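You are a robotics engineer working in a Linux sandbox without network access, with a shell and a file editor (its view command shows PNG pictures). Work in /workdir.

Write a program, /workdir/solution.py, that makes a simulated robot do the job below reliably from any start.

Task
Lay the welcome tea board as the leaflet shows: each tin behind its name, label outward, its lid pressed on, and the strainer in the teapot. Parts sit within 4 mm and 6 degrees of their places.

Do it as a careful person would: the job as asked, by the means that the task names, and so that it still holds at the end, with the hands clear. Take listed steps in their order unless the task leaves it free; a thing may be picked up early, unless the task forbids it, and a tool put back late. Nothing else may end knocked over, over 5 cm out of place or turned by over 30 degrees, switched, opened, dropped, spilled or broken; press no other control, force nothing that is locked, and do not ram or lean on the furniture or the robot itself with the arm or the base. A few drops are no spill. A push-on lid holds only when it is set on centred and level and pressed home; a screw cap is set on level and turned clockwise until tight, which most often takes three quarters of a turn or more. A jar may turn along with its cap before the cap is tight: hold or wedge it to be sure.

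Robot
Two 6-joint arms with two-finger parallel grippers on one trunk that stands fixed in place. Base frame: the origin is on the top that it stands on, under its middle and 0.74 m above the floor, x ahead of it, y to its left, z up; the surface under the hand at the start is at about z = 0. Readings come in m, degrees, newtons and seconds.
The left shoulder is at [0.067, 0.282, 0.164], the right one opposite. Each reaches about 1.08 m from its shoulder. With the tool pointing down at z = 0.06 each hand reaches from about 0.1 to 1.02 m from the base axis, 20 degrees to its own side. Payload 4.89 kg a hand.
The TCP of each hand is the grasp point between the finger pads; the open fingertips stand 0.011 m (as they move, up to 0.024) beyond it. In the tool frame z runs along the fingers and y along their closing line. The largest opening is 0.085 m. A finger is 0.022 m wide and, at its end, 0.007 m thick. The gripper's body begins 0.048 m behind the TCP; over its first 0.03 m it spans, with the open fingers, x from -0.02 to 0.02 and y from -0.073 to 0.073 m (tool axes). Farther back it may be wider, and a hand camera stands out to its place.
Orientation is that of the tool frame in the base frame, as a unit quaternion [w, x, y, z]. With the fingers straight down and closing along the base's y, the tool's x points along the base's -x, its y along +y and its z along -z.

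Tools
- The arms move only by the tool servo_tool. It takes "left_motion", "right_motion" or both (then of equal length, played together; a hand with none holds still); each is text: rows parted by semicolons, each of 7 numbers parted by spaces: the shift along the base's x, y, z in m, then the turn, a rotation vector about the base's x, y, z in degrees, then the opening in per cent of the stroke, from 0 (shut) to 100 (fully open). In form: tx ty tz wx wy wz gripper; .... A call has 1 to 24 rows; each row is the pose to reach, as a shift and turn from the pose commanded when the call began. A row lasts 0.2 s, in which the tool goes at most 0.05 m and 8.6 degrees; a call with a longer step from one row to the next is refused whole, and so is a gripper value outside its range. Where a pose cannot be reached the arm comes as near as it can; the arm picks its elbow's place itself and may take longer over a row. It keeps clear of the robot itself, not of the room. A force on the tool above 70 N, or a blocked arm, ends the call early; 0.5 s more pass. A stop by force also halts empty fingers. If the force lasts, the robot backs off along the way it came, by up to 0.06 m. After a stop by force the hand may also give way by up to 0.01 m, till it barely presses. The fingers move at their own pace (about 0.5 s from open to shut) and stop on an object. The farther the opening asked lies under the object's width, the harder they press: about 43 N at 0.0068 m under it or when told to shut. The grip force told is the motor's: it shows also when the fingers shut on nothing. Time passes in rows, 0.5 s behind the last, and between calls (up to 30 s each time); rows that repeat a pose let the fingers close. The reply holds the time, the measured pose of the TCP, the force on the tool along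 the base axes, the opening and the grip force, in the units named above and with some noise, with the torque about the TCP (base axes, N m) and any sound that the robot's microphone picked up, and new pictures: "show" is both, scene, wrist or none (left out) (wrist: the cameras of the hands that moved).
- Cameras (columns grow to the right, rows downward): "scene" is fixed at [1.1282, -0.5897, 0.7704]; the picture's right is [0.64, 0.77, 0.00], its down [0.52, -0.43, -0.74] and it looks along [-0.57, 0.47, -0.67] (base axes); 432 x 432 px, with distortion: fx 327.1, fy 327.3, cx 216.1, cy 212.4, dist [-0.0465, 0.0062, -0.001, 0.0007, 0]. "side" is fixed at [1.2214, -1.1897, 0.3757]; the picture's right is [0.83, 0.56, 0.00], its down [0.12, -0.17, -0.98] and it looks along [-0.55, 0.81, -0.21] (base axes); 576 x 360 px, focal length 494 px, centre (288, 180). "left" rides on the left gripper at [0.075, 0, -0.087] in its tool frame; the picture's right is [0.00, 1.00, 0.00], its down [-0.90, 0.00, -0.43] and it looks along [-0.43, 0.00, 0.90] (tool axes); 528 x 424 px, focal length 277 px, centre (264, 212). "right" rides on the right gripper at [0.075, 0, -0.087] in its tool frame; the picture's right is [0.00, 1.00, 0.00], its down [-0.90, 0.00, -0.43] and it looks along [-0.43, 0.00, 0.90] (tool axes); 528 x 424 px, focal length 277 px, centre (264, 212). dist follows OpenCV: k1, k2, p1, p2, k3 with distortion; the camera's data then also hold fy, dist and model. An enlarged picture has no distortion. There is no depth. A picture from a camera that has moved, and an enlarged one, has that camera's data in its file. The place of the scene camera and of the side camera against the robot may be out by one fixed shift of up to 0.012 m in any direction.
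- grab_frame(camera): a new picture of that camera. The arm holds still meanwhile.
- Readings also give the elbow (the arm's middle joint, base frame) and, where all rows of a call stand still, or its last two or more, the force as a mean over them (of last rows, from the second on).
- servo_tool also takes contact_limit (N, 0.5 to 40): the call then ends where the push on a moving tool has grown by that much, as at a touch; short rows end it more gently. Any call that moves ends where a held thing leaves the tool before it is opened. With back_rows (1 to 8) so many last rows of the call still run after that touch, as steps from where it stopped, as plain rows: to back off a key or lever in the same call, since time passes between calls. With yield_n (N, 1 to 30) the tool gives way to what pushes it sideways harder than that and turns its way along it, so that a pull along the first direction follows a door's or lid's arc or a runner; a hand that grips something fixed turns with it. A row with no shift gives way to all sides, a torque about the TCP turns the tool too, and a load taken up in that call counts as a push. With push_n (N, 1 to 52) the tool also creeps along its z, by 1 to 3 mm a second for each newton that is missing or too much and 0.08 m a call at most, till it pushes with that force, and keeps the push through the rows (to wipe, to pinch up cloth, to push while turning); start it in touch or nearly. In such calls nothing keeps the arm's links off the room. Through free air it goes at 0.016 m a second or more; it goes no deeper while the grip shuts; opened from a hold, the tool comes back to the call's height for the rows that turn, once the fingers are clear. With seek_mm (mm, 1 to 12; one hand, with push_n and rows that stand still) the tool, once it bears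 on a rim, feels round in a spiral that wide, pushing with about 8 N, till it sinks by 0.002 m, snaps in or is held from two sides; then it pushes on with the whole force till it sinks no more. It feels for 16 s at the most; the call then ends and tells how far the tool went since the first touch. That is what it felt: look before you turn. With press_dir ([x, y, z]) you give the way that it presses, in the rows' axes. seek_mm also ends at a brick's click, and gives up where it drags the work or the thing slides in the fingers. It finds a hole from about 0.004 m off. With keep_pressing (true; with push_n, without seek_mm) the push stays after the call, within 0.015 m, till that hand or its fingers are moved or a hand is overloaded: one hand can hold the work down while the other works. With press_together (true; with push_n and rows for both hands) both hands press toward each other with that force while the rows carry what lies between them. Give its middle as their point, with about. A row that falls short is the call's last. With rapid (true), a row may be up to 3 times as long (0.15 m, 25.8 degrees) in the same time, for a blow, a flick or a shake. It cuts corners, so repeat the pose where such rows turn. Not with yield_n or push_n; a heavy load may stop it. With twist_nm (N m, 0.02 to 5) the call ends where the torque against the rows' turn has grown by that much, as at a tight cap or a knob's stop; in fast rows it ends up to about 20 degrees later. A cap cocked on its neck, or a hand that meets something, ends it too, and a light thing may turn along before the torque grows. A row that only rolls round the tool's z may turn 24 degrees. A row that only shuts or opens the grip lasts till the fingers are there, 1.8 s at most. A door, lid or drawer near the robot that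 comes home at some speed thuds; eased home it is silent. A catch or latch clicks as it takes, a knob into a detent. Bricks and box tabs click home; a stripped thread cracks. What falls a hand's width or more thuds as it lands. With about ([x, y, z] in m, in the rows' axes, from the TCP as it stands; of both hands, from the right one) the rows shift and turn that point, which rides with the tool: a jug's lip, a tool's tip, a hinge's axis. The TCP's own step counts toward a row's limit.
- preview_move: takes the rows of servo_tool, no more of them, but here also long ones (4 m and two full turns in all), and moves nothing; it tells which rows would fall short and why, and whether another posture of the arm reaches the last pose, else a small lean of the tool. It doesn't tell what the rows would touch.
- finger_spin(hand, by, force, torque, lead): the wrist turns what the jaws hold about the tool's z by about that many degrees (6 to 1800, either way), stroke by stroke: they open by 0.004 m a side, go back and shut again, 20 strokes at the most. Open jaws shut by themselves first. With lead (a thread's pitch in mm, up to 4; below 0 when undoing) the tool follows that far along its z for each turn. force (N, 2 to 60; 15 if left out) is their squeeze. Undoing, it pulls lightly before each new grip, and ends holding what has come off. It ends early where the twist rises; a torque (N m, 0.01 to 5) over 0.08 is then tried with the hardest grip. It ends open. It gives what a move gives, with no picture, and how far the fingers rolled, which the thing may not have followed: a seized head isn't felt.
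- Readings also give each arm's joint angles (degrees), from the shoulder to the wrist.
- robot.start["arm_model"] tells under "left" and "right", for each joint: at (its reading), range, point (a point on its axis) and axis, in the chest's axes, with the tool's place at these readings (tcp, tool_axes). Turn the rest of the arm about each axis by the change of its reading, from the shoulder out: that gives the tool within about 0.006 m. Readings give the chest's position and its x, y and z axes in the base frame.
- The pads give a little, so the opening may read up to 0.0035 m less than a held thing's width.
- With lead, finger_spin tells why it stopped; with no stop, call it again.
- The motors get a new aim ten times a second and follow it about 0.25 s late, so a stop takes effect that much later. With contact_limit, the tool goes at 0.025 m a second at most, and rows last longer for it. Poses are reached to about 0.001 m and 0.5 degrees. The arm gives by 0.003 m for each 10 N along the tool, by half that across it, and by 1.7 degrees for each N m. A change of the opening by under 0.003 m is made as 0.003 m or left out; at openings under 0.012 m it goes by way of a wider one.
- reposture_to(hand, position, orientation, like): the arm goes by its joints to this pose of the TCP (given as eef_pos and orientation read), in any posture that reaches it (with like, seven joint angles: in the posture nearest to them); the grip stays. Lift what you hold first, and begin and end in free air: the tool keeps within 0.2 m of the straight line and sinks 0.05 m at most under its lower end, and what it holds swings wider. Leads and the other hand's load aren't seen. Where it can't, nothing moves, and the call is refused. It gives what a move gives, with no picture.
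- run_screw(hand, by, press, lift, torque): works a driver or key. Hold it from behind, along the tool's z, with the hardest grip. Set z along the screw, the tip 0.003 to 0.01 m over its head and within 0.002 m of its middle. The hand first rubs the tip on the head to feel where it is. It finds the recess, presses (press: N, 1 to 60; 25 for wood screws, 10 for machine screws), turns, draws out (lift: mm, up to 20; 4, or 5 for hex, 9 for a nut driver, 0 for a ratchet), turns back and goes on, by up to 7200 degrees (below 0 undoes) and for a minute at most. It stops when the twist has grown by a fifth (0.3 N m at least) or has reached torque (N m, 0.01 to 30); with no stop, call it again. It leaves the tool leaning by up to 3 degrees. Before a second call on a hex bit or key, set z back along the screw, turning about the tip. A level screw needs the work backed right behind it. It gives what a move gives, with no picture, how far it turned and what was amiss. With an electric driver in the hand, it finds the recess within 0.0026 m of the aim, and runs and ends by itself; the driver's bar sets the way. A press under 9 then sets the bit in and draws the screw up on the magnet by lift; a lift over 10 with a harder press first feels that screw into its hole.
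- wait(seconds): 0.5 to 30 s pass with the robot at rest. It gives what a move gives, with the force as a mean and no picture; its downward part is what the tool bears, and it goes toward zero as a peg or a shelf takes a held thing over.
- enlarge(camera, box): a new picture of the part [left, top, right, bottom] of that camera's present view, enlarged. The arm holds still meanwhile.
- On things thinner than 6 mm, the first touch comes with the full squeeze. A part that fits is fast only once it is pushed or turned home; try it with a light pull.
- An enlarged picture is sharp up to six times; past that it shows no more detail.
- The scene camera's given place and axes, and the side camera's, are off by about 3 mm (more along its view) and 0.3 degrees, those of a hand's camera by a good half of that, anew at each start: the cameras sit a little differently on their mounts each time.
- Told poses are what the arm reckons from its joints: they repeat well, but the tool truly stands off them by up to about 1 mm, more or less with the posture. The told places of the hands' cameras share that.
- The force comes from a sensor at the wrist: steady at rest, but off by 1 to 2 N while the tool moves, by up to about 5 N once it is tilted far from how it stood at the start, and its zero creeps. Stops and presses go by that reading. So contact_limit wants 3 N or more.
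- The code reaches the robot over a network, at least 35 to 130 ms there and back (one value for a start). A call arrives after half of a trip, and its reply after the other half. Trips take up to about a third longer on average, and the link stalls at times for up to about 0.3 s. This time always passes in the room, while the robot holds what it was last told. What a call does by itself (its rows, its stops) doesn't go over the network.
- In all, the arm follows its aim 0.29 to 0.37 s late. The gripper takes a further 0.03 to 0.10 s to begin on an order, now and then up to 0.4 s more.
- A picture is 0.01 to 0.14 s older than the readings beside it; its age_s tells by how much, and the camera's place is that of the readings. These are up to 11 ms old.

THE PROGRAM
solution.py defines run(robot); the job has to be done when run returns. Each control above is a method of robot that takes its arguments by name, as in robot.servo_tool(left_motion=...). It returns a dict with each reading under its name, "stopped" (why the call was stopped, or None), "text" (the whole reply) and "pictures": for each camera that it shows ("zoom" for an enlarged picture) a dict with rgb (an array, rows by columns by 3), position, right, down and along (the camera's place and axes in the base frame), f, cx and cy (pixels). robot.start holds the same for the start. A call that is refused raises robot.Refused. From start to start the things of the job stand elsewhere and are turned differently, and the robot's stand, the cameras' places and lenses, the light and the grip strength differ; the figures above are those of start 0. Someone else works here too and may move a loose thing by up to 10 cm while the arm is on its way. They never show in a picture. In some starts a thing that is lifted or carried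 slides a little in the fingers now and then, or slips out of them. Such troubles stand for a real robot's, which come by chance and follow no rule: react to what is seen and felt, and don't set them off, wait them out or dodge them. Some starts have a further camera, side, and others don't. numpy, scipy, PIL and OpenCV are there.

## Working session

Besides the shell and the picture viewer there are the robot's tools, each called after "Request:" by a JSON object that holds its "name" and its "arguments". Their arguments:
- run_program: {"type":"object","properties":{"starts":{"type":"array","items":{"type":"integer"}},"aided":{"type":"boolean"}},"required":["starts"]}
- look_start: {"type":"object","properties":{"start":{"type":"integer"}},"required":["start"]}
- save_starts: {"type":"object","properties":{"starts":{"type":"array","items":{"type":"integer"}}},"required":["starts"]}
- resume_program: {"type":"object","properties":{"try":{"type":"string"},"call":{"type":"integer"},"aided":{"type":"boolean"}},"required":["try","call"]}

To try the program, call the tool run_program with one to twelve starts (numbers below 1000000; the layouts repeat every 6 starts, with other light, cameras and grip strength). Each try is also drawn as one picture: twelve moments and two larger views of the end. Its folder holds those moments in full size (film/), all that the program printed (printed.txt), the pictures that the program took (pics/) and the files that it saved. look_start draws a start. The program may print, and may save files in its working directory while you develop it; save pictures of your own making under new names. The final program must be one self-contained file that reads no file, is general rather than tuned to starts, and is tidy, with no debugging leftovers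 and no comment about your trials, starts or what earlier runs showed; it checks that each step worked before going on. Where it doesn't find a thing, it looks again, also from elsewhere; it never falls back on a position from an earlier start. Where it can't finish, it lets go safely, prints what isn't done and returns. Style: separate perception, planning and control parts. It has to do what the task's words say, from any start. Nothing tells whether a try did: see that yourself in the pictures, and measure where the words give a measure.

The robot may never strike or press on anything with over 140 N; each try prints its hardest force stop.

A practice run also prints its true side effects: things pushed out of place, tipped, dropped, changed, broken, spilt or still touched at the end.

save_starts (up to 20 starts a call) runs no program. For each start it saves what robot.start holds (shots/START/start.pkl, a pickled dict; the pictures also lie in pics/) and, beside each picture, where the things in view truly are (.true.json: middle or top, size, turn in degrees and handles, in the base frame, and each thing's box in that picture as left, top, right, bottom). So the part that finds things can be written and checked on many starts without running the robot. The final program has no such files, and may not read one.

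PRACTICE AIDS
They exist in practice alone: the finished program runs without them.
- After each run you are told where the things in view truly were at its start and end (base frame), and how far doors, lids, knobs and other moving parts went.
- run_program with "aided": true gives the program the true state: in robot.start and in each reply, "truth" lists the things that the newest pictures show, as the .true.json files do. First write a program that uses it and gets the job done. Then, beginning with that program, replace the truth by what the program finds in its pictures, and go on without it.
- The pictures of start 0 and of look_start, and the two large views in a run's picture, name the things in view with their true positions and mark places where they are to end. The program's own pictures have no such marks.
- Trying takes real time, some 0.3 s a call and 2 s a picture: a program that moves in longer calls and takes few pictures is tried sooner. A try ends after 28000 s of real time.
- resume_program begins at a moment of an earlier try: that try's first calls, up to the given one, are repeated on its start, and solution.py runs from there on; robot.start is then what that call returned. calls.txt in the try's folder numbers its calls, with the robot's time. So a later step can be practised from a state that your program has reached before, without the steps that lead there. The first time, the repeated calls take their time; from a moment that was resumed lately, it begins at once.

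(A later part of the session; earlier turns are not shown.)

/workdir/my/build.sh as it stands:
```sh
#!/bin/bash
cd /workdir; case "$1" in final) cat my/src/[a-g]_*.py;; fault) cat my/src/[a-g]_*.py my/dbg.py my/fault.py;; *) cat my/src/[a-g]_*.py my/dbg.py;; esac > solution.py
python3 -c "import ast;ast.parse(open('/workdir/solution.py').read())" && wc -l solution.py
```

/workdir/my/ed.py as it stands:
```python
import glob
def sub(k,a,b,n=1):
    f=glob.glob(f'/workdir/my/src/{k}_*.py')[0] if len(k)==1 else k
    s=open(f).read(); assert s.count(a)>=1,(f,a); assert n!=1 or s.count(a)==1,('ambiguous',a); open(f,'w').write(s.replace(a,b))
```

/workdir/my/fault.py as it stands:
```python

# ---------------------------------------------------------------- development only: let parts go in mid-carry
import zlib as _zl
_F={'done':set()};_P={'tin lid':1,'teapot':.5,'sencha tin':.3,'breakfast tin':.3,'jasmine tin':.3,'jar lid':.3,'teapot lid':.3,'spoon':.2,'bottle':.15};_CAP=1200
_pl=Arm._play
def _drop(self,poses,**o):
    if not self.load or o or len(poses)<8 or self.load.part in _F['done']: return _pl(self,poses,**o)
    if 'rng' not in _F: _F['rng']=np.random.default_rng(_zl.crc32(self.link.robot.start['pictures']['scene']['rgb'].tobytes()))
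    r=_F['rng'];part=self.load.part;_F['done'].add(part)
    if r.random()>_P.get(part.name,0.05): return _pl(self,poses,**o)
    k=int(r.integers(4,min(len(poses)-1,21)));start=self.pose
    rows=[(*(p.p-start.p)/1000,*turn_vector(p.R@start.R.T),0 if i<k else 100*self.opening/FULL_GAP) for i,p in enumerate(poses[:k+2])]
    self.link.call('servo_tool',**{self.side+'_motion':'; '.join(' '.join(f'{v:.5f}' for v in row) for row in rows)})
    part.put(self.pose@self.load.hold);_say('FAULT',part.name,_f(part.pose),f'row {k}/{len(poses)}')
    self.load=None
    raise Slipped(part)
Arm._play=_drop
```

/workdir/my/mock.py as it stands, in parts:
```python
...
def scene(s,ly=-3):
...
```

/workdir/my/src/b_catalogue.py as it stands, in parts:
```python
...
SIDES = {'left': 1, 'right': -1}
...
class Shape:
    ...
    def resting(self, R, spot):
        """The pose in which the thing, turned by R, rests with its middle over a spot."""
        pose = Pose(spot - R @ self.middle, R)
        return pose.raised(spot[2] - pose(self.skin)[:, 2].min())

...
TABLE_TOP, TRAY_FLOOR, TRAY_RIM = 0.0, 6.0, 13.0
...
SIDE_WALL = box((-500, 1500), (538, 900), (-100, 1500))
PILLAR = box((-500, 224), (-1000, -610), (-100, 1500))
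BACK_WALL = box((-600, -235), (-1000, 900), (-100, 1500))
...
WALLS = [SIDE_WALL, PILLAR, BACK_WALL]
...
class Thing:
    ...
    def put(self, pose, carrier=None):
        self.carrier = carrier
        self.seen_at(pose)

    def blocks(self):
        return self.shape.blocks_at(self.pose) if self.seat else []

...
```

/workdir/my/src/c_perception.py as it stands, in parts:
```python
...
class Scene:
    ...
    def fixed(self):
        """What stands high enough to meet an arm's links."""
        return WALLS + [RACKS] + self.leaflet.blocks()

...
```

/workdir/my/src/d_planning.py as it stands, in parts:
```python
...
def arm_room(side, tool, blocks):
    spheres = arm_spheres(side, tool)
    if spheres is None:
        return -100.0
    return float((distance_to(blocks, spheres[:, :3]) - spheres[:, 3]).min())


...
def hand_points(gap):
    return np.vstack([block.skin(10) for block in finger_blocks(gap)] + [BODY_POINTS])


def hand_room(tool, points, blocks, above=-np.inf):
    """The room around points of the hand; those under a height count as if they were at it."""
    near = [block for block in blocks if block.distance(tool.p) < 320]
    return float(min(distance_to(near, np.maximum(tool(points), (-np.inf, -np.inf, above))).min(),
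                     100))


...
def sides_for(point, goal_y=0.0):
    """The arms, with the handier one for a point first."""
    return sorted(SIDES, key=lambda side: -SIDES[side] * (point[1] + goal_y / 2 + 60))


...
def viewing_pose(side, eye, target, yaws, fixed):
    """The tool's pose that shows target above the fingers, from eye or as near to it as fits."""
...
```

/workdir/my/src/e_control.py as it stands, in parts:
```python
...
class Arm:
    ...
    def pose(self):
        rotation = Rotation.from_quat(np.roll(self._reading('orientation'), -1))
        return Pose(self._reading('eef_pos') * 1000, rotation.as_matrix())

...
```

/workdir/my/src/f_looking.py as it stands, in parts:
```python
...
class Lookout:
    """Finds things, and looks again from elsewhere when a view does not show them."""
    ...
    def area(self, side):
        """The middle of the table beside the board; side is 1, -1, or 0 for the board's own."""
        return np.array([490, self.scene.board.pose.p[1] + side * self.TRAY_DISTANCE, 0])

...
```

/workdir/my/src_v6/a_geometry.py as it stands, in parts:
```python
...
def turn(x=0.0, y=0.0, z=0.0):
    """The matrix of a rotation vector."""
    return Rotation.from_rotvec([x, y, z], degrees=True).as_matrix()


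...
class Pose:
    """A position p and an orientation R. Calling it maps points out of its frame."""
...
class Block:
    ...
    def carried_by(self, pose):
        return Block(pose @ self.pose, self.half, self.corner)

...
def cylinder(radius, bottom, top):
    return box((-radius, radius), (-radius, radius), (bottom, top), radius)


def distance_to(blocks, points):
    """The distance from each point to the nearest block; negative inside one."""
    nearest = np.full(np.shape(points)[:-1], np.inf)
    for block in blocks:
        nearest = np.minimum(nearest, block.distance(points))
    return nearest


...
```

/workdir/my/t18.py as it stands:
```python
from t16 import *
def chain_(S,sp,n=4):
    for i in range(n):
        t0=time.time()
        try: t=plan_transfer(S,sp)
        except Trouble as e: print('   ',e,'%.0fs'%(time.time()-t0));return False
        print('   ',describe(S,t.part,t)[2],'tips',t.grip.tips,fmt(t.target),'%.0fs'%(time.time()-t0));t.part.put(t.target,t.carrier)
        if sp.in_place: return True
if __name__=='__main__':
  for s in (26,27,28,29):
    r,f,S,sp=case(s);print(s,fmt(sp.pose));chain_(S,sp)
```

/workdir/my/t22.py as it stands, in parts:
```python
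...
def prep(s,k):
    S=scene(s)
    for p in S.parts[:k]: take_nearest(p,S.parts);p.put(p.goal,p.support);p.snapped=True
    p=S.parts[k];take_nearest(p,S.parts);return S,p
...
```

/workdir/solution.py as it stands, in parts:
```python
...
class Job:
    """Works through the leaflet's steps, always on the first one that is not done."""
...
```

```bash
cd /workdir/runs/028_start34; ls; awk '$1>=55 && $1<=135' dbg.txt | grep -v "fit" | cut -c1-150 | head -70
```

```text
calls.txt
dbg.pkl
dbg.txt
film
film.png
pics
printed.txt
solution.py
56    wait [0.14, -0.3, 0.23] [0.17, 0.32, -0.09]
57    feel {'contact_limit': 6}  z 147.7 F [0.1 0.1 0.3] gap 47.3
60    feel {'contact_limit': 20}  z 162.7 F [ 0.  -0.1 -2.7] gap 27.2
61    wait [0.12, -0.27, 0.25] [0.02, -0.03, -2.63]
62 FAULT bottle (404.1,-331.4,79.0|-5.4,t0.2) row 7/14
62 RAISE the bottle slipped out of the fingers
62 lose bottle
62 recover bottle
63 find_board right
65 advance bottle
65 search bottle
65 survey  
69 tumbled  
69 survey  
73 tumbled  
73 survey  
77 tumbled  
77 survey  
82 tumbled  
82 advance bottle
82 search bottle
82 survey  
87 tumbled  
87 survey  
91 tumbled  
91 survey  
95 tumbled  
95 survey  
100 tumbled  
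100 advance bottle
100 advance bottle
100 advance bottle
100 advance bottle
100 advance bottle
100 advance sencha tin
100 plan sencha tin left place (374.9,364.7,6.0|9.8,t0.0)>(418.4,-45.0,10.0|-5.7,t0.0) yaw -80>-96 lean 6>6 0.1s
102    feel {'contact_limit': 6}  z 119.4 F [-0.1  0.   0.8] gap 60.4
103 pick_up left sencha tin
106    wait [0.2, 0.14, 0.72] [-0.06, 0.66, -0.35]
107    feel {'contact_limit': 6}  z 58.1 F [-0.1  0.1  0.7] gap 60.4
110    feel {'contact_limit': 20}  z 73.5 F [ 0.2  0.1 -0.5] gap 47.9
111    wait [0.11, 0.06, -0.53] [-0.1, 0.65, -0.34]
113    feel {'contact_limit': 6}  z 113.2 F [ 0.   0.2 -0.1] gap 47.9
113 take_aim left sencha tin
116    feel {'contact_limit': 6}  z 79.9 F [-0.1  0.3  0.3] gap 47.9
118    feel {'contact_limit': 7} STOP z 62.7 F [0.2 0.  1.3] gap 47.9
118 release sencha tin short 0.7
120 inspect left sencha tin
122 advance breakfast tin
122 plan breakfast tin left place (400.7,210.7,6.0|9.7,t0.0)>(424.8,23.5,10.0|-5.8,t0.0) yaw -80>-96 lean 0>0 0.1s
124    feel {'contact_limit': 6}  z 119.0 F [0.2 0.4 0.5] gap 60.0
125 pick_up left breakfast tin
128    wait [0.03, 0.18, 0.39] [-0.12, 0.62, -0.34]
129    feel {'contact_limit': 6}  z 56.6 F [0.3 0.6 0.7] gap 60.0
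132    feel {'contact_limit': 20}  z 71.8 F [ 0.   0.2 -0.5] gap 47.9
133    wait [0.03, 0.23, -0.54] [-0.13, 0.68, -0.36]
135    feel {'contact_limit': 6}  z 111.8 F [-0.3  0.8 -0.6] gap 47.9
135 take_aim left breakfast tin
```

```bash
cd /workdir/runs/028_start34; ls film; cat printed.txt | head
```

```text
00_0s.png
01_23s.png
02_66s.png
03_98s.png
04_185s.png
05_309s.png
06_473s.png
07_586s.png
08_807s.png
09_1005s.png
10_1328s.png
11_1437s.png
trouble: the bottle slipped out of the fingers
trouble: the tin lid slipped out of the fingers
trouble: the tin lid slipped out of the fingers
trouble: the tin lid slipped out of the fingers
trouble: the teapot slipped out of the fingers
trouble: the cup slipped out of the fingers
trouble: the cup slipped out of the fingers
not done: laying the bottle
```

View /workdir/runs/028_start34/film.png

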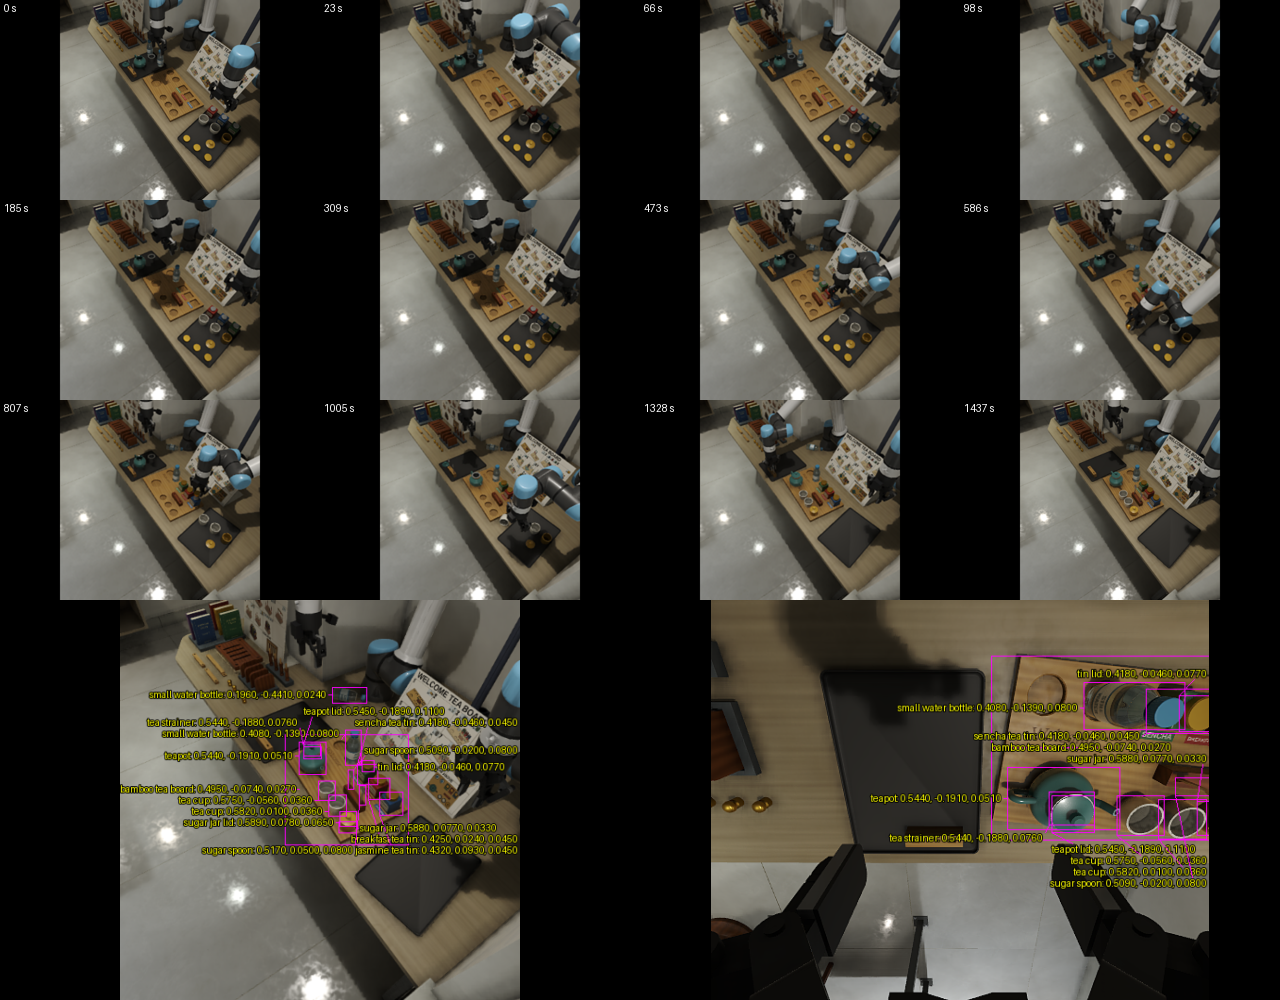

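```bash
cd /workdir/my; cat t22.py; cat mock.py | head -50; python3 - <<'E'
import pickle
for r in ('028_start34','028_start31','026_start28'):
    D=pickle.load(open(f'/workdir/runs/{r}/dbg.pkl','rb'))
    last={}
    for c,t in D['truth']:
        for x in t:
            if 'bottle' in x['name']:
                m=x.get('middle') or x.get('top')
                if m[0]<0.3: last=(c,x)
    print(r,last)
E
```

```text
from t18 import *
import io,contextlib
def prep(s,k):
    S=scene(s)
    for p in S.parts[:k]: take_nearest(p,S.parts);p.put(p.goal,p.support);p.snapped=True
    p=S.parts[k];take_nearest(p,S.parts);return S,p
if __name__=='__main__':
  S,p=prep(5,2);p.put(Pose((530,152,30.6),turn(z=-176.6)@turn(y=89.1)));p.label_seen=False
  print('tin');chain_(S,p,1)
  for name,k,tilt in (('tin lid',6,180),('tin lid',6,158),('jar lid',13,130),('cup',11,180),('tin',3,180)):
    S,p=prep(1,k);p.put(p.shape.resting(turn(z=30)@turn(y=tilt),np.array([500,190 if k==6 else 175,6.])))
    print(name,tilt,distance_to(S.blocks(p),p.pose(p.shape.skin)).min());chain_(S,p)
"""plan check on the true layouts"""
from lib import *
import kin
LF=[(294,-79,4.4),(279,-121,0.4),(295,-112,3.7),(285,31,8.4),(278,31,-2.2),(294,-92,4.5)]
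NAMES={'small water bottle':'bottle','sencha tea tin':'sencha tin','breakfast tea tin':'breakfast tin','jasmine tea tin':'jasmine tin','tea cup':'cup','tea strainer':'strainer','sugar jar lid':'jar lid','sugar spoon':'spoon'}
def scene(s,ly=-3):
    S=Scene();T=kin.things(s);x,y,a=LF[s];S.leaflet.put(Pose.upright(x,y,0,a)@Pose((0,ly-y,0)))
    def P(t): return Pose.upright(t['centre'][0]*1e3,t['centre'][1]*1e3,t['foot_top_z'][0]*1e3,t['yaw']-90)
    by=collections.defaultdict(list)
    for t in T: by[NAMES.get(t['name'],t['name'])].append(P(t))
    S.board.put(by['bamboo tea board'][0]);S.parts=leaflet_steps(S.board,('green','red','blue'))
    l=by['tin lid'][0];l=Pose.upright(*l.p,by['sencha tin'][0].yaw);by['tin lid']=[l@Pose((0,74*i,0)) for i in range(3)]
    S.trays['left'].put((l@Pose((-117,74,0))).at_height(0));S.trays['right'].put((by['teapot'][0]@Pose((-21,-1,0))).at_height(0))
    S.holder.put(Pose.upright(*((by['spoon'][0].p+by['spoon'][1].p)/2-(0,0,2)),by['spoon'][0].yaw))
    for p in S.parts: p.put(by[p.name].pop(0),S.holder if p.name=='spoon' else None);p.label_seen=True
    return S
def describe(S,p,t):
    g,e=t.tool_for(t.origin),t.tool_for(t.target);B=S.blocks(p)+WALLS;pts=hand_points(t.grip.opening)
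    h=passing_height(g,e,np.vstack([pts,t.hold(p.shape.skin)]),S.blocks(p),max(22,t.grip.overlap))
    path=[g,g.at_height(max(h,190))]+poses_along([g.at_height(h),e.at_height(h)],30,10)+[e.at_height(max(h,190)),e]
    ar=[arm_room(t.side,q,S.fixed()) for q in path];hr=hand_room(g,pts,B,S.level(p.middle)+8),hand_room(e,pts,B,8)
    return min(ar),hr,f'{p.name:14}{t.side:6}{"" if t.carrier else "FREE"} yaw {g.yaw:5.0f}>{e.yaw:5.0f} lean {lean_of(g):3.0f}>{lean_of(e):3.0f} hand {hr[0]:3.0f} {hr[1]:3.0f} arm {ar[0]:3.0f} {ar[-1]:3.0f} min {min(ar):3.0f} h {h:.0f}'
if __name__=='__main__':
  for s in range(6):
    S=scene(s);print('--',s);T=time.time()
    for p in S.parts:
        take_nearest(p,S.parts);t0=time.time();t=plan_transfer(S,p);dt=time.time()-t0;a,hr,txt=describe(S,p,t)
        if a<15 or min(hr)<4 or 'lean   0>  0' not in txt or dt>2 or not t.carrier or s==0: print(txt,f'{dt:.1f}s')
        p.put(t.target,t.carrier)
    print('total',round(time.time()-T,1))Traceback (most recent call last):
  File "<stdin>", line 9, in <module>
TypeError: 'NoneType' object is not subscriptable
```

```bash
cd /workdir/my; cat t18.py; python3 - <<'E'
import pickle
for r in ('028_start34','028_start31','026_start28'):
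    D=pickle.load(open(f'/workdir/runs/{r}/dbg.pkl','rb'))
    last={}
    for c,t in D['truth']:
        for x in t:
            if 'bottle' in x['name']:
                m=x.get('centre') or x.get('middle')
                if m[0]<0.3: last=(c,x)
    print(r,last)
E
```

```text
from t16 import *
def chain_(S,sp,n=4):
    for i in range(n):
        t0=time.time()
        try: t=plan_transfer(S,sp)
        except Trouble as e: print('   ',e,'%.0fs'%(time.time()-t0));return False
        print('   ',describe(S,t.part,t)[2],'tips',t.grip.tips,fmt(t.target),'%.0fs'%(time.time()-t0));t.part.put(t.target,t.carrier)
        if sp.in_place: return True
if __name__=='__main__':
  for s in (26,27,28,29):
    r,f,S,sp=case(s);print(s,fmt(sp.pose));chain_(S,sp)
028_start34 (713, {'name': 'small water bottle', 'centre': [0.196, -0.441, 0.024], 'size': [0.05, 0.05, 0.14], 'yaw': 41.0, 'tilt': 90, 'foot_top_z': [-0.004, 0.053]})
028_start31 (1128, {'name': 'small water bottle', 'centre': [0.209, -0.458, 0.024], 'size': [0.05, 0.05, 0.14], 'yaw': -149.0, 'tilt': 90, 'foot_top_z': [-0.004, 0.053]})
026_start28 (631, {'name': 'small water bottle', 'centre': [0.159, -0.265, 0.025], 'size': [0.05, 0.05, 0.14], 'yaw': -50.0, 'tilt': 90, 'foot_top_z': [-0.006, 0.056]})
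```

```bash
cd /workdir/my; cat > t23.py <<'E'
from t22 import *
for s,spot in ((4,(196,-441)),(1,(209,-458)),(4,(159,-265)),(4,(250,-400)),(4,(270,-300))):
  for az in (90,-90,60,-120):
    S,p=prep(s,1);p.put(p.shape.resting(turn(z=az)@turn(y=90),np.array([*spot,0.])))
    print(s,spot,az,'gap %.0f'%distance_to(S.blocks(p),p.pose(p.shape.skin)).min());chain_(S,p,2)
E
time python3 t23.py
```

```text
4 (196, -441) 90 gap 146
    bottle        right FREE yaw    90>   75 lean  50> 42 hand  11  33 arm   4  25 min   4 h 194 tips 118 (675.0,-160.0,0.0|60.0,t0.0) 12s
    bottle        right  yaw    -6>   -6 lean   6>  6 hand 100  25 arm  22  77 min  22 h 186 tips 118 (399.2,-219.8,10.0|-6.0,t0.0) 0s
4 (196, -441) -90 gap 146
    bottle        right FREE yaw   -90>   45 lean  23> 72 hand   1  43 arm   3  27 min   3 h 185 tips 118 (675.0,-160.0,0.0|60.0,t0.0) 1s
    bottle        right  yaw    -6>   -6 lean   6>  6 hand 100  25 arm  22  77 min  22 h 186 tips 118 (399.2,-219.8,10.0|-6.0,t0.0) 0s
4 (196, -441) 60 gap 121
    bottle        right FREE yaw    60>   60 lean  42> 48 hand  74  33 arm  66  25 min  25 h 192 tips 118 (675.0,-160.0,0.0|60.0,t0.0) 5s
    bottle        right  yaw    -6>   -6 lean   6>  6 hand 100  25 arm  22  77 min  22 h 186 tips 118 (399.2,-219.8,10.0|-6.0,t0.0) 0s
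4 (196, -441) -120 gap 114
    bottle        left  FREE yaw    60> -105 lean  16> 84 hand  69  14 arm  37  21 min  21 h 224 tips 52 (350.0,60.0,0.0|60.0,t0.0) 6s
    bottle        left   yaw    -6>   -6 lean   0>  0 hand  82  25 arm  89  80 min  57 h 313 tips 118 (399.2,-219.8,10.0|-6.0,t0.0) 0s
1 (209, -458) 90 gap 92
    bottle        right FREE yaw    90>   45 lean  50> 42 hand  20 100 arm   1  25 min   1 h 194 tips 118 (650.0,-100.0,0.0|30.0,t0.0) 9s
    bottle        right  yaw     1>    1 lean   0>  0 hand 100  25 arm  21  79 min  21 h 185 tips 118 (346.7,-233.4,10.0|1.0,t0.0) 0s
1 (209, -458) -90 gap 97
    bottle        right FREE yaw   -90>  135 lean  28> 66 hand  19  48 arm  23  28 min   3 h 240 tips 52 (650.0,-260.0,0.0|150.0,t0.0) 4s
    bottle        right  yaw     1>    1 lean   0>  0 hand  90  25 arm  20  79 min  20 h 185 tips 118 (346.7,-233.4,10.0|1.0,t0.0) 0s
1 (209, -458) 60 gap 85
    bottle        right FREE yaw    60>   30 lean  48> 42 hand  39 100 arm  55  28 min  28 h 188 tips 118 (650.0,-100.0,0.0|30.0,t0.0) 4s
    bottle        right  yaw     1>    1 lean   0>  0 hand 100  25 arm  21  79 min  21 h 185 tips 118 (346.7,-233.4,10.0|1.0,t0.0) 0s
1 (209, -458) -120 gap 77
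    bottle        right FREE yaw    60>   -0 lean  33> 33 hand  63  58 arm  19  17 min  14 h 186 tips 52 (720.0,-260.0,24.5|180.0,t90.0) 5s
    bottle        right FREE yaw    -0>  -30 lean  24> 66 hand  28  23 arm  22  27 min  18 h 180 tips 118 (600.0,-300.0,0.0|150.0,t0.0) 1s
4 (159, -265) 90 gap 2
    there is no room to move the bottle 9s
4 (159, -265) -90 gap -3
    bottle        left  FREE yaw    90>   60 lean  18> 72 hand 100  59 arm  69  34 min -100 h 270 tips 118 (350.0,60.0,0.0|-120.0,t0.0) 3s
    bottle        left   yaw    -6>   -6 lean   0>  0 hand  82  25 arm  89  80 min  57 h 313 tips 118 (399.2,-219.8,10.0|-6.0,t0.0) 0s
4 (159, -265) 60 gap 2
    bottle        left  FREE yaw  -120> -105 lean  16> 84 hand   1   5 arm  23  13 min  13 h 266 tips 52 (350.0,60.0,0.0|60.0,t0.0) 4s
    bottle        left   yaw    -6>   -6 lean   0>  0 hand  82  25 arm  89  80 min  57 h 313 tips 118 (399.2,-219.8,10.0|-6.0,t0.0) 0s
4 (159, -265) -120 gap -3
    bottle        left  FREE yaw    60>   60 lean  30> 60 hand  87  74 arm  31  43 min -100 h 242 tips 118 (350.0,60.0,0.0|-120.0,t0.0) 2s
    bottle        left   yaw    -6>   -6 lean   0>  0 hand  82  25 arm  89  80 min  57 h 313 tips 118 (399.2,-219.8,10.0|-6.0,t0.0) 0s
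4 (250, -400) 90 gap 92
    bottle        right FREE yaw    90>   75 lean  50> 42 hand  28  33 arm  37  25 min  25 h 194 tips 118 (675.0,-160.0,0.0|60.0,t0.0) 4s
    bottle        right  yaw    -6>   -6 lean   6>  6 hand 100  25 arm  22  77 min  22 h 186 tips 118 (399.2,-219.8,10.0|-6.0,t0.0) 0s
4 (250, -400) -90 gap 92
    bottle        right FREE yaw   -90>   45 lean  23> 72 hand  53  43 arm  17  27 min  14 h 185 tips 118 (675.0,-160.0,0.0|60.0,t0.0) 3s
    bottle        right  yaw    -6>   -6 lean   6>  6 hand 100  25 arm  22  77 min  22 h 186 tips 118 (399.2,-219.8,10.0|-6.0,t0.0) 0s
4 (250, -400) 60 gap 67
    bottle        right FREE yaw    60>   60 lean  42> 48 hand  46  33 arm  62  25 min  25 h 191 tips 118 (675.0,-160.0,0.0|60.0,t0.0) 2s
    bottle        right  yaw    -6>   -6 lean   6>  6 hand 100  25 arm  22  77 min  22 h 186 tips 118 (399.2,-219.8,10.0|-6.0,t0.0) 0s
4 (250, -400) -120 gap 60
    bottle        right FREE yaw    60>  -45 lean  16> 84 hand  76  44 arm  10  31 min -100 h 247 tips 52 (675.0,-240.0,0.0|150.0,t0.0) 3s
    bottle        right  yaw    -6>   -6 lean   0>  0 hand  72  25 arm  20  72 min  20 h 185 tips 118 (399.2,-219.8,10.0|-6.0,t0.0) 0s
4 (270, -300) 90 gap 15
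    bottle        right FREE yaw   -90>  -45 lean  19> 78 hand   7  42 arm  84  30 min  27 h 189 tips 118 (675.0,-240.0,0.0|120.0,t0.0) 2s
    bottle        right  yaw    -6>   -6 lean   0>  0 hand  72  25 arm  20  72 min  20 h 185 tips 118 (399.2,-219.8,10.0|-6.0,t0.0) 0s
4 (270, -300) -90 gap 15
    bottle        right FREE yaw   -90>  -30 lean  48> 42 hand  18  73 arm  20  27 min  16 h 188 tips 118 (675.0,-240.0,0.0|-30.0,t0.0) 4s
    bottle        right  yaw    -6>   -6 lean   0>  0 hand  72  25 arm  20  72 min  20 h 185 tips 118 (399.2,-219.8,10.0|-6.0,t0.0) 0s
4 (270, -300) 60 gap 31
    bottle        right FREE yaw    60>   60 lean  30> 60 hand  16  24 arm  80  28 min  26 h 190 tips 118 (675.0,-160.0,0.0|60.0,t0.0) 3s
    bottle        right  yaw    -6>   -6 lean   6>  6 hand 100  25 arm  22  77 min  22 h 186 tips 118 (399.2,-219.8,10.0|-6.0,t0.0) 0s
4 (270, -300) -120 gap 23
    bottle        right FREE yaw    60>  -45 lean  15> 90 hand  46  27 arm  29  31 min   4 h 221 tips 52 (675.0,-240.0,0.0|150.0,t0.0) 3s
    bottle        right  yaw    -6>   -6 lean   0>  0 hand  72  25 arm  20  72 min  20 h 185 tips 118 (399.2,-219.8,10.0|-6.0,t0.0) 0s
real	1m32.708s
user	1m32.414s
sys	0m0.241s
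```

```bash
cd /workdir/runs/028_start39; awk '$1>=330 && $1<=372' dbg.txt | cut -c1-150 | grep -v "s0\.[0-2]" | head -70; cat printed.txt; python3 - <<'E'
import pickle
D=pickle.load(open('dbg.pkl','rb'))
for c,t in D['truth']:
    if 340<c<366:
        print(c,[(x['centre'],x.get('tilt')) for x in t if x['name']=='tin lid'])
E
```

```text
331   fit TIN_LID (640.8,356.6,6.0|2.8,t0.1) d -0.1 -0.5 -0.0 0.0 0.0 -0.0 s0.60 p1.00
332    feel {'contact_limit': 20}  z 48.7 F [ 1.3  0.6 -0.2] gap 40.5
333    wait [1.43, 0.4, -0.44] [0.68, 0.79, 1.16]
334 FAULT tin lid (457.3,136.2,107.1|2.7,t0.4) row 12/18
334 RAISE the tin lid slipped out of the fingers
334 lose tin lid
334 recover tin lid
335 find_board left
337   fit BOARD (491.1,-86.2,-0.0|2.8,t0.0) d 0.8 0.5 -0.0 -0.0 0.0 0.2 s0.69 p1.00
337   fit BOARD (491.1,-86.2,0.0|2.8,t0.0) d 0.8 0.2 -0.0 -0.0 0.0 0.0 s0.69 p1.00
337 advance tin lid
337 search tin lid
337 survey  
341   fit TIN_blue (403.0,69.9,9.7|2.6,t0.0) d 0.3 -0.3 0.0 -0.0 -0.0 -0.1 s0.70 p0.70
341   fit TIN_LID (405.9,-0.2,70.8|93.4,t0.0) d -0.7 0.3 -0.0 -0.0 0.0 -0.0 s0.68 p1.00
341   fit CUP (498.3,199.2,6.0|-0.0,t0.0) d 0.4 -0.1 0.0 0.0 -0.0 -0.0 s0.78 p1.00
341   fit CUP (495.8,280.2,6.0|0.0,t0.0) d 0.4 -0.1 0.0 0.0 -0.0 -0.0 s0.73 p1.00
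341   fit JAR_LID (573.8,318.5,6.0|-0.0,t0.0) d 0.5 -0.1 0.0 0.0 0.0 -0.0 s0.63 p0.82
341   fit TIN_LID (404.6,66.7,66.1|2.6,t0.0) d 1.6 -3.2 -3.6 0.0 -0.0 0.0 s0.36 p0.00
341 tumbled  
341   fit TIN_LID (416.2,66.2,31.0|-176.8,t96.4) d -4.1 0.5 6.1 -0.2 -8.6 -4.5 s0.43 p0.00
341   fit TIN_LID (407.6,95.1,35.9|-87.1,t86.8) d 0.0 1.0 -3.7 3.2 -0.0 2.9 s0.43 p0.66
341   fit TIN_LID (397.6,94.8,37.1|-90.7,t90.0) d 0.4 0.6 -2.9 0.0 -0.1 -0.7 s0.47 p0.66
341   fit TIN_LID (419.8,1.8,40.5|-173.6,t96.3) d -5.5 1.5 -0.3 -1.6 6.1 -8.7 s0.42 p0.19
341   fit TIN_LID (403.8,14.4,39.0|-84.9,t95.9) d 0.9 -4.8 -1.7 -5.7 -1.7 -9.9 s0.42 p1.00
341   fit TIN_LID (449.7,-4.4,16.6|4.3,t72.3) d 5.8 -0.9 -5.4 -4.1 2.0 -11.4 s0.42 p0.00
341   fit TIN_LID (393.9,108.4,37.3|92.6,t92.1) d 2.0 0.3 -2.9 2.1 -0.6 2.6 s0.49 p0.47
341 examine tin lid
347    feel {'contact_limit': 6}  z 182.9 F [0.3 0.3 0.2] gap 48.5
349   fit BOARD (489.6,-86.6,0.0|2.7,t0.0) d -1.5 -0.4 0.0 0.0 -0.0 -0.1 s0.67 p1.00
349   fit TIN_LID (398.7,109.0,32.0|92.6,t92.7) d 4.8 0.5 -5.4 0.6 -0.3 0.0 s0.31 p0.64
349   fit TIN_LID (401.8,108.9,36.4|92.7,t92.7) d -0.5 0.1 -1.0 0.6 0.0 -0.0 s0.31 p0.59
349   fit TIN_LID (406.1,96.2,35.7|-87.3,t90.1) d 3.0 1.4 -1.4 -2.2 -0.2 -0.0 s0.31 p0.42
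349 lose tin lid
349 examine tin lid
355    feel {'contact_limit': 6}  z 182.5 F [-1.   0.7  1.3] gap 48.5
357   fit BOARD (489.5,-86.6,0.0|2.7,t0.0) d -0.1 0.1 0.0 0.0 -0.0 0.0 s0.67 p1.00
357   fit TIN_LID (405.0,82.1,37.1|-87.3,t90.0) d 7.0 -12.6 0.0 -0.0 -0.0 3.4 s0.45 p0.00
357   fit TIN_LID (405.0,82.1,33.2|-87.3,t90.1) d -0.0 -0.0 -3.9 -0.1 -0.0 -0.0 s0.45 p0.00
357   fit TIN_LID (402.7,108.4,32.6|92.8,t89.9) d 5.4 -0.4 -4.5 -0.1 -0.3 3.6 s0.32 p0.66
357   fit TIN_LID (405.2,94.3,32.3|93.0,t89.4) d 0.9 -1.8 -4.7 -0.6 -0.1 0.4 s0.39 p0.00
357 lose tin lid
357 examine tin lid
363    feel {'contact_limit': 6}  z 182.0 F [-0.6 -0.2  0.2] gap 48.5
365   fit BOARD (489.6,-86.7,0.0|2.7,t0.0) d 0.1 -0.1 0.0 0.0 -0.0 -0.0 s0.67 p1.00
365   fit TIN_LID (405.3,96.1,33.7|-87.3,t90.0) d -2.3 1.0 -2.5 -3.3 -0.1 -0.2 s0.31 p0.45
365   fit TIN_LID (406.2,82.1,32.5|-87.3,t89.9) d -3.9 -1.2 -3.8 -3.2 0.1 0.1 s0.44 p0.00
365   fit TIN_LID (404.7,109.1,34.0|92.7,t92.7) d -2.2 0.0 -2.6 -0.5 0.1 -0.2 s0.34 p0.59
365   fit TIN_LID (404.0,94.2,30.2|93.0,t89.6) d -5.4 -3.1 -6.0 -3.7 0.3 0.4 s0.44 p0.00
365 RAISE there is no room to move the tin lid
365 recover tin lid
365 find_board left
367   fit BOARD (490.9,-86.2,-0.0|2.7,t0.0) d 0.6 0.5 -0.0 -0.0 0.0 0.2 s0.70 p1.00
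367   fit BOARD (490.9,-86.2,0.0|2.7,t0.0) d 1.3 0.5 -0.0 -0.0 0.0 0.1 s0.70 p1.00
367 examine tin lid
trouble: the sencha tin slipped out of the fingers
trouble: the tin lid slipped out of the fingers
trouble: the tin lid slipped out of the fingers
trouble: the tin lid slipped out of the fingers
trouble: there is no room to move the tin lid
trouble: there is no room to move the tin lid
trouble: there is no room to move the tin lid
trouble: the teapot lid slipped out of the fingers
not done: laying the tin lid
341 [([0.409, -0.071, 0.077], 0)]
342 [([0.409, -0.071, 0.077], 0)]
343 [([0.409, -0.071, 0.077], 0)]
344 [([0.409, -0.071, 0.077], 0)]
345 [([0.409, -0.071, 0.077], 0)]
346 [([0.409, -0.071, 0.077], 0)]
347 [([0.409, -0.071, 0.077], 0)]
348 [([0.409, -0.071, 0.077], 0)]
349 [([0.409, -0.071, 0.077], 0)]
350 [([0.409, -0.071, 0.077], 0)]
351 [([0.409, -0.071, 0.077], 0)]
352 [([0.409, -0.071, 0.077], 0)]
353 [([0.409, -0.071, 0.077], 0)]
354 [([0.409, -0.071, 0.077], 0)]
355 [([0.409, -0.071, 0.077], 0)]
356 [([0.409, -0.071, 0.077], 0)]
357 [([0.409, -0.071, 0.077], 0)]
358 [([0.409, -0.071, 0.077], 0)]
359 [([0.409, -0.071, 0.077], 0)]
360 [([0.409, -0.071, 0.077], 0)]
361 [([0.409, -0.071, 0.077], 0)]
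362 [([0.409, -0.071, 0.077], 0)]
363 [([0.409, -0.071, 0.077], 0)]
364 [([0.409, -0.071, 0.077], 0)]
365 [([0.409, -0.071, 0.077], 0)]
```

```bash
cd /workdir/my; cp -r src src_v7; python3 - <<'E'
from ed import sub
sub('b',"""WALLS = [SIDE_WALL, PILLAR, BACK_WALL]
""","""WALLS = [SIDE_WALL, PILLAR, BACK_WALL]
ARM_FEET = [cylinder(70, TABLE_TOP, 235).carried_by(Pose((60, y, 0))) for y in (-420, 420)]
""")
sub('c',"""        others = self.blocks(self.board, carrier)
""","""        others = self.blocks(self.board, carrier) + ARM_FEET
""")
sub('d',"""        self.blocks, self.firm = scene.blocks(part) + WALLS, scene.blocks(*scene.parts) + WALLS
""","""        self.blocks = scene.blocks(part) + WALLS
        self.firm = scene.blocks(*scene.parts) + WALLS + ARM_FEET
""")
sub('d',"""hand_room(tool, self.points, self.blocks, above)""","""hand_room(tool, self.points, self.blocks + ARM_FEET, above)""")
sub('f',"""        areas = [(self.area(side), self.AREA_REACH) for side in (1, -1, 0)]
""","""        areas = [(self.area(side), self.AREA_REACH) for side in (1, -1, 0)] + self.BEHIND_TRAYS
""")
sub('f',"""    TRAY_DISTANCE, AREA_REACH = 370, 220
""","""    TRAY_DISTANCE, AREA_REACH = 370, 220
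    BEHIND_TRAYS = [(np.array([230, y, 0]), 190) for y in (370, -400)]
""")
E
cat > t24.py <<'E'
from t22 import *
for s in range(6):
  S,p=prep(s,1)
  for centre,reach in Lookout.BEHIND_TRAYS:
    side=sides_for(centre)[0];inward=-SIDES[side];t=centre-(40,0,0)
    for off in ((70, 40 * inward, 520), (190, 80 * inward, 430)):
        q=viewing_pose(side,t+off,t,(0,),S.fixed());print(s,side,fmt(q),'room %.0f %.0f'%(arm_room(side,q,S.fixed()),hand_room(q,hand_points(85.),S.fixed())),end=' | ')
    print()
S,p=prep(4,1);t=np.array([196,-441,25.])
for off in ((-20, 120, 270), (-20, -120, 270), (130, 0, 260)):
    q=viewing_pose('right',t+off,t,(0,),S.fixed());print(fmt(q),'room %.0f %.0f'%(arm_room('right',q,S.fixed()),hand_room(q,hand_points(85.),S.fixed()+ARM_FEET)))
E
python3 t24.py; python3 t23.py 2>&1 | grep -v "lean   [06]>  [06]" | head -24
```

```text
0 left (306.9,330.0,415.1|-0.0,t163.3) room 36 100 | 0 left (395.8,290.0,316.2|-0.0,t147.2) room 52 100 | 
0 right (306.9,-360.0,415.1|-0.0,t163.3) room 44 100 | 0 right (395.8,-320.0,316.2|-0.0,t147.2) room 49 100 | 
1 left (306.9,330.0,415.1|-0.0,t163.3) room 36 100 | 1 left (395.8,290.0,316.2|-0.0,t147.2) room 46 100 | 
1 right (306.9,-360.0,415.1|-0.0,t163.3) room 29 100 | 1 right (395.8,-320.0,316.2|-0.0,t147.2) room 37 100 | 
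2 left (306.9,330.0,415.1|-0.0,t163.3) room 36 100 | 2 left (395.8,290.0,316.2|-0.0,t147.2) room 52 100 | 
2 right (306.9,-360.0,415.1|-0.0,t163.3) room 42 100 | 2 right (395.8,-320.0,316.2|-0.0,t147.2) room 48 100 | 
3 left (306.9,330.0,415.1|-0.0,t163.3) room 36 100 | 3 left (395.8,290.0,316.2|-0.0,t147.2) room 54 100 | 
3 right (306.9,-360.0,415.1|-0.0,t163.3) room 56 100 | 3 right (395.8,-320.0,316.2|-0.0,t147.2) room 61 100 | 
4 left (306.9,330.0,415.1|-0.0,t163.3) room 36 100 | 4 left (395.8,290.0,316.2|-0.0,t147.2) room 47 100 | 
4 right (306.9,-360.0,415.1|-0.0,t163.3) room 25 100 | 4 right (395.8,-320.0,316.2|-0.0,t147.2) room 36 100 | 
5 left (306.9,330.0,415.1|-0.0,t163.3) room 36 100 | 5 left (395.8,290.0,316.2|-0.0,t147.2) room 51 100 | 
5 right (306.9,-360.0,415.1|-0.0,t163.3) room 43 100 | 5 right (395.8,-320.0,316.2|-0.0,t147.2) room 49 100 | 
(274.6,-296.8,191.5|-0.0,t164.9) room 34 91
(320.1,-380.5,182.3|-0.0,t150.3) room 24 100
(348.8,-392.8,170.2|-0.0,t141.2) room 24 100
4 (196, -441) 90 gap 146
    bottle        right FREE yaw    90>   75 lean  50> 42 hand  11  33 arm   4  25 min   4 h 194 tips 118 (675.0,-160.0,0.0|60.0,t0.0) 11s
4 (196, -441) -90 gap 146
    bottle        right FREE yaw   -90>   45 lean  23> 72 hand   1  43 arm   3  27 min   3 h 185 tips 118 (675.0,-160.0,0.0|60.0,t0.0) 1s
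4 (196, -441) 60 gap 121
    bottle        right FREE yaw    60>   60 lean  42> 48 hand  74  33 arm  66  25 min  25 h 192 tips 118 (675.0,-160.0,0.0|60.0,t0.0) 5s
4 (196, -441) -120 gap 114
    there is no room to move the bottle 8s
1 (209, -458) 90 gap 92
    bottle        right FREE yaw    90>   45 lean  50> 42 hand  20 100 arm   1  25 min   1 h 194 tips 118 (650.0,-100.0,0.0|30.0,t0.0) 9s
1 (209, -458) -90 gap 97
    bottle        right FREE yaw   -90>  135 lean  28> 66 hand  19  48 arm  23  28 min   3 h 240 tips 52 (650.0,-260.0,0.0|150.0,t0.0) 4s
1 (209, -458) 60 gap 85
    bottle        right FREE yaw    60>   30 lean  48> 42 hand  39 100 arm  55  28 min  28 h 188 tips 118 (650.0,-100.0,0.0|30.0,t0.0) 4s
1 (209, -458) -120 gap 77
    bottle        right FREE yaw    60>   -0 lean  33> 33 hand  63  58 arm  19  17 min  14 h 186 tips 52 (720.0,-260.0,24.5|180.0,t90.0) 4s
    bottle        right FREE yaw    -0>  -30 lean  24> 66 hand  28  23 arm  22  27 min  18 h 180 tips 118 (600.0,-300.0,0.0|150.0,t0.0) 1s
4 (159, -265) 90 gap 2
    there is no room to move the bottle 9s
4 (159, -265) -90 gap -3
    bottle        left  FREE yaw    90> -105 lean  16> 84 hand  82  42 arm  49  49 min  49 h 268 tips 118 (350.0,60.0,0.0|90.0,t0.0) 2s
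4 (159, -265) 60 gap 2
    bottle        left  FREE yaw  -120> -105 lean  16> 84 hand   1   5 arm  23  13 min  13 h 266 tips 52 (350.0,60.0,0.0|60.0,t0.0) 4s
4 (159, -265) -120 gap -3
```

```bash
cd /workdir/my; cat > fault2.py <<'E'

_P={'bottle':1};_CAP=420
Job.next_part=lambda self: next((p for p in self.scene.parts[:2] if not p.laid and self.efforts[p]<self.EFFORTS),None)
Job.PASSES=1
E
./build.sh fault; cat fault2.py >> ../solution.py
```

```text
2347 solution.py
```

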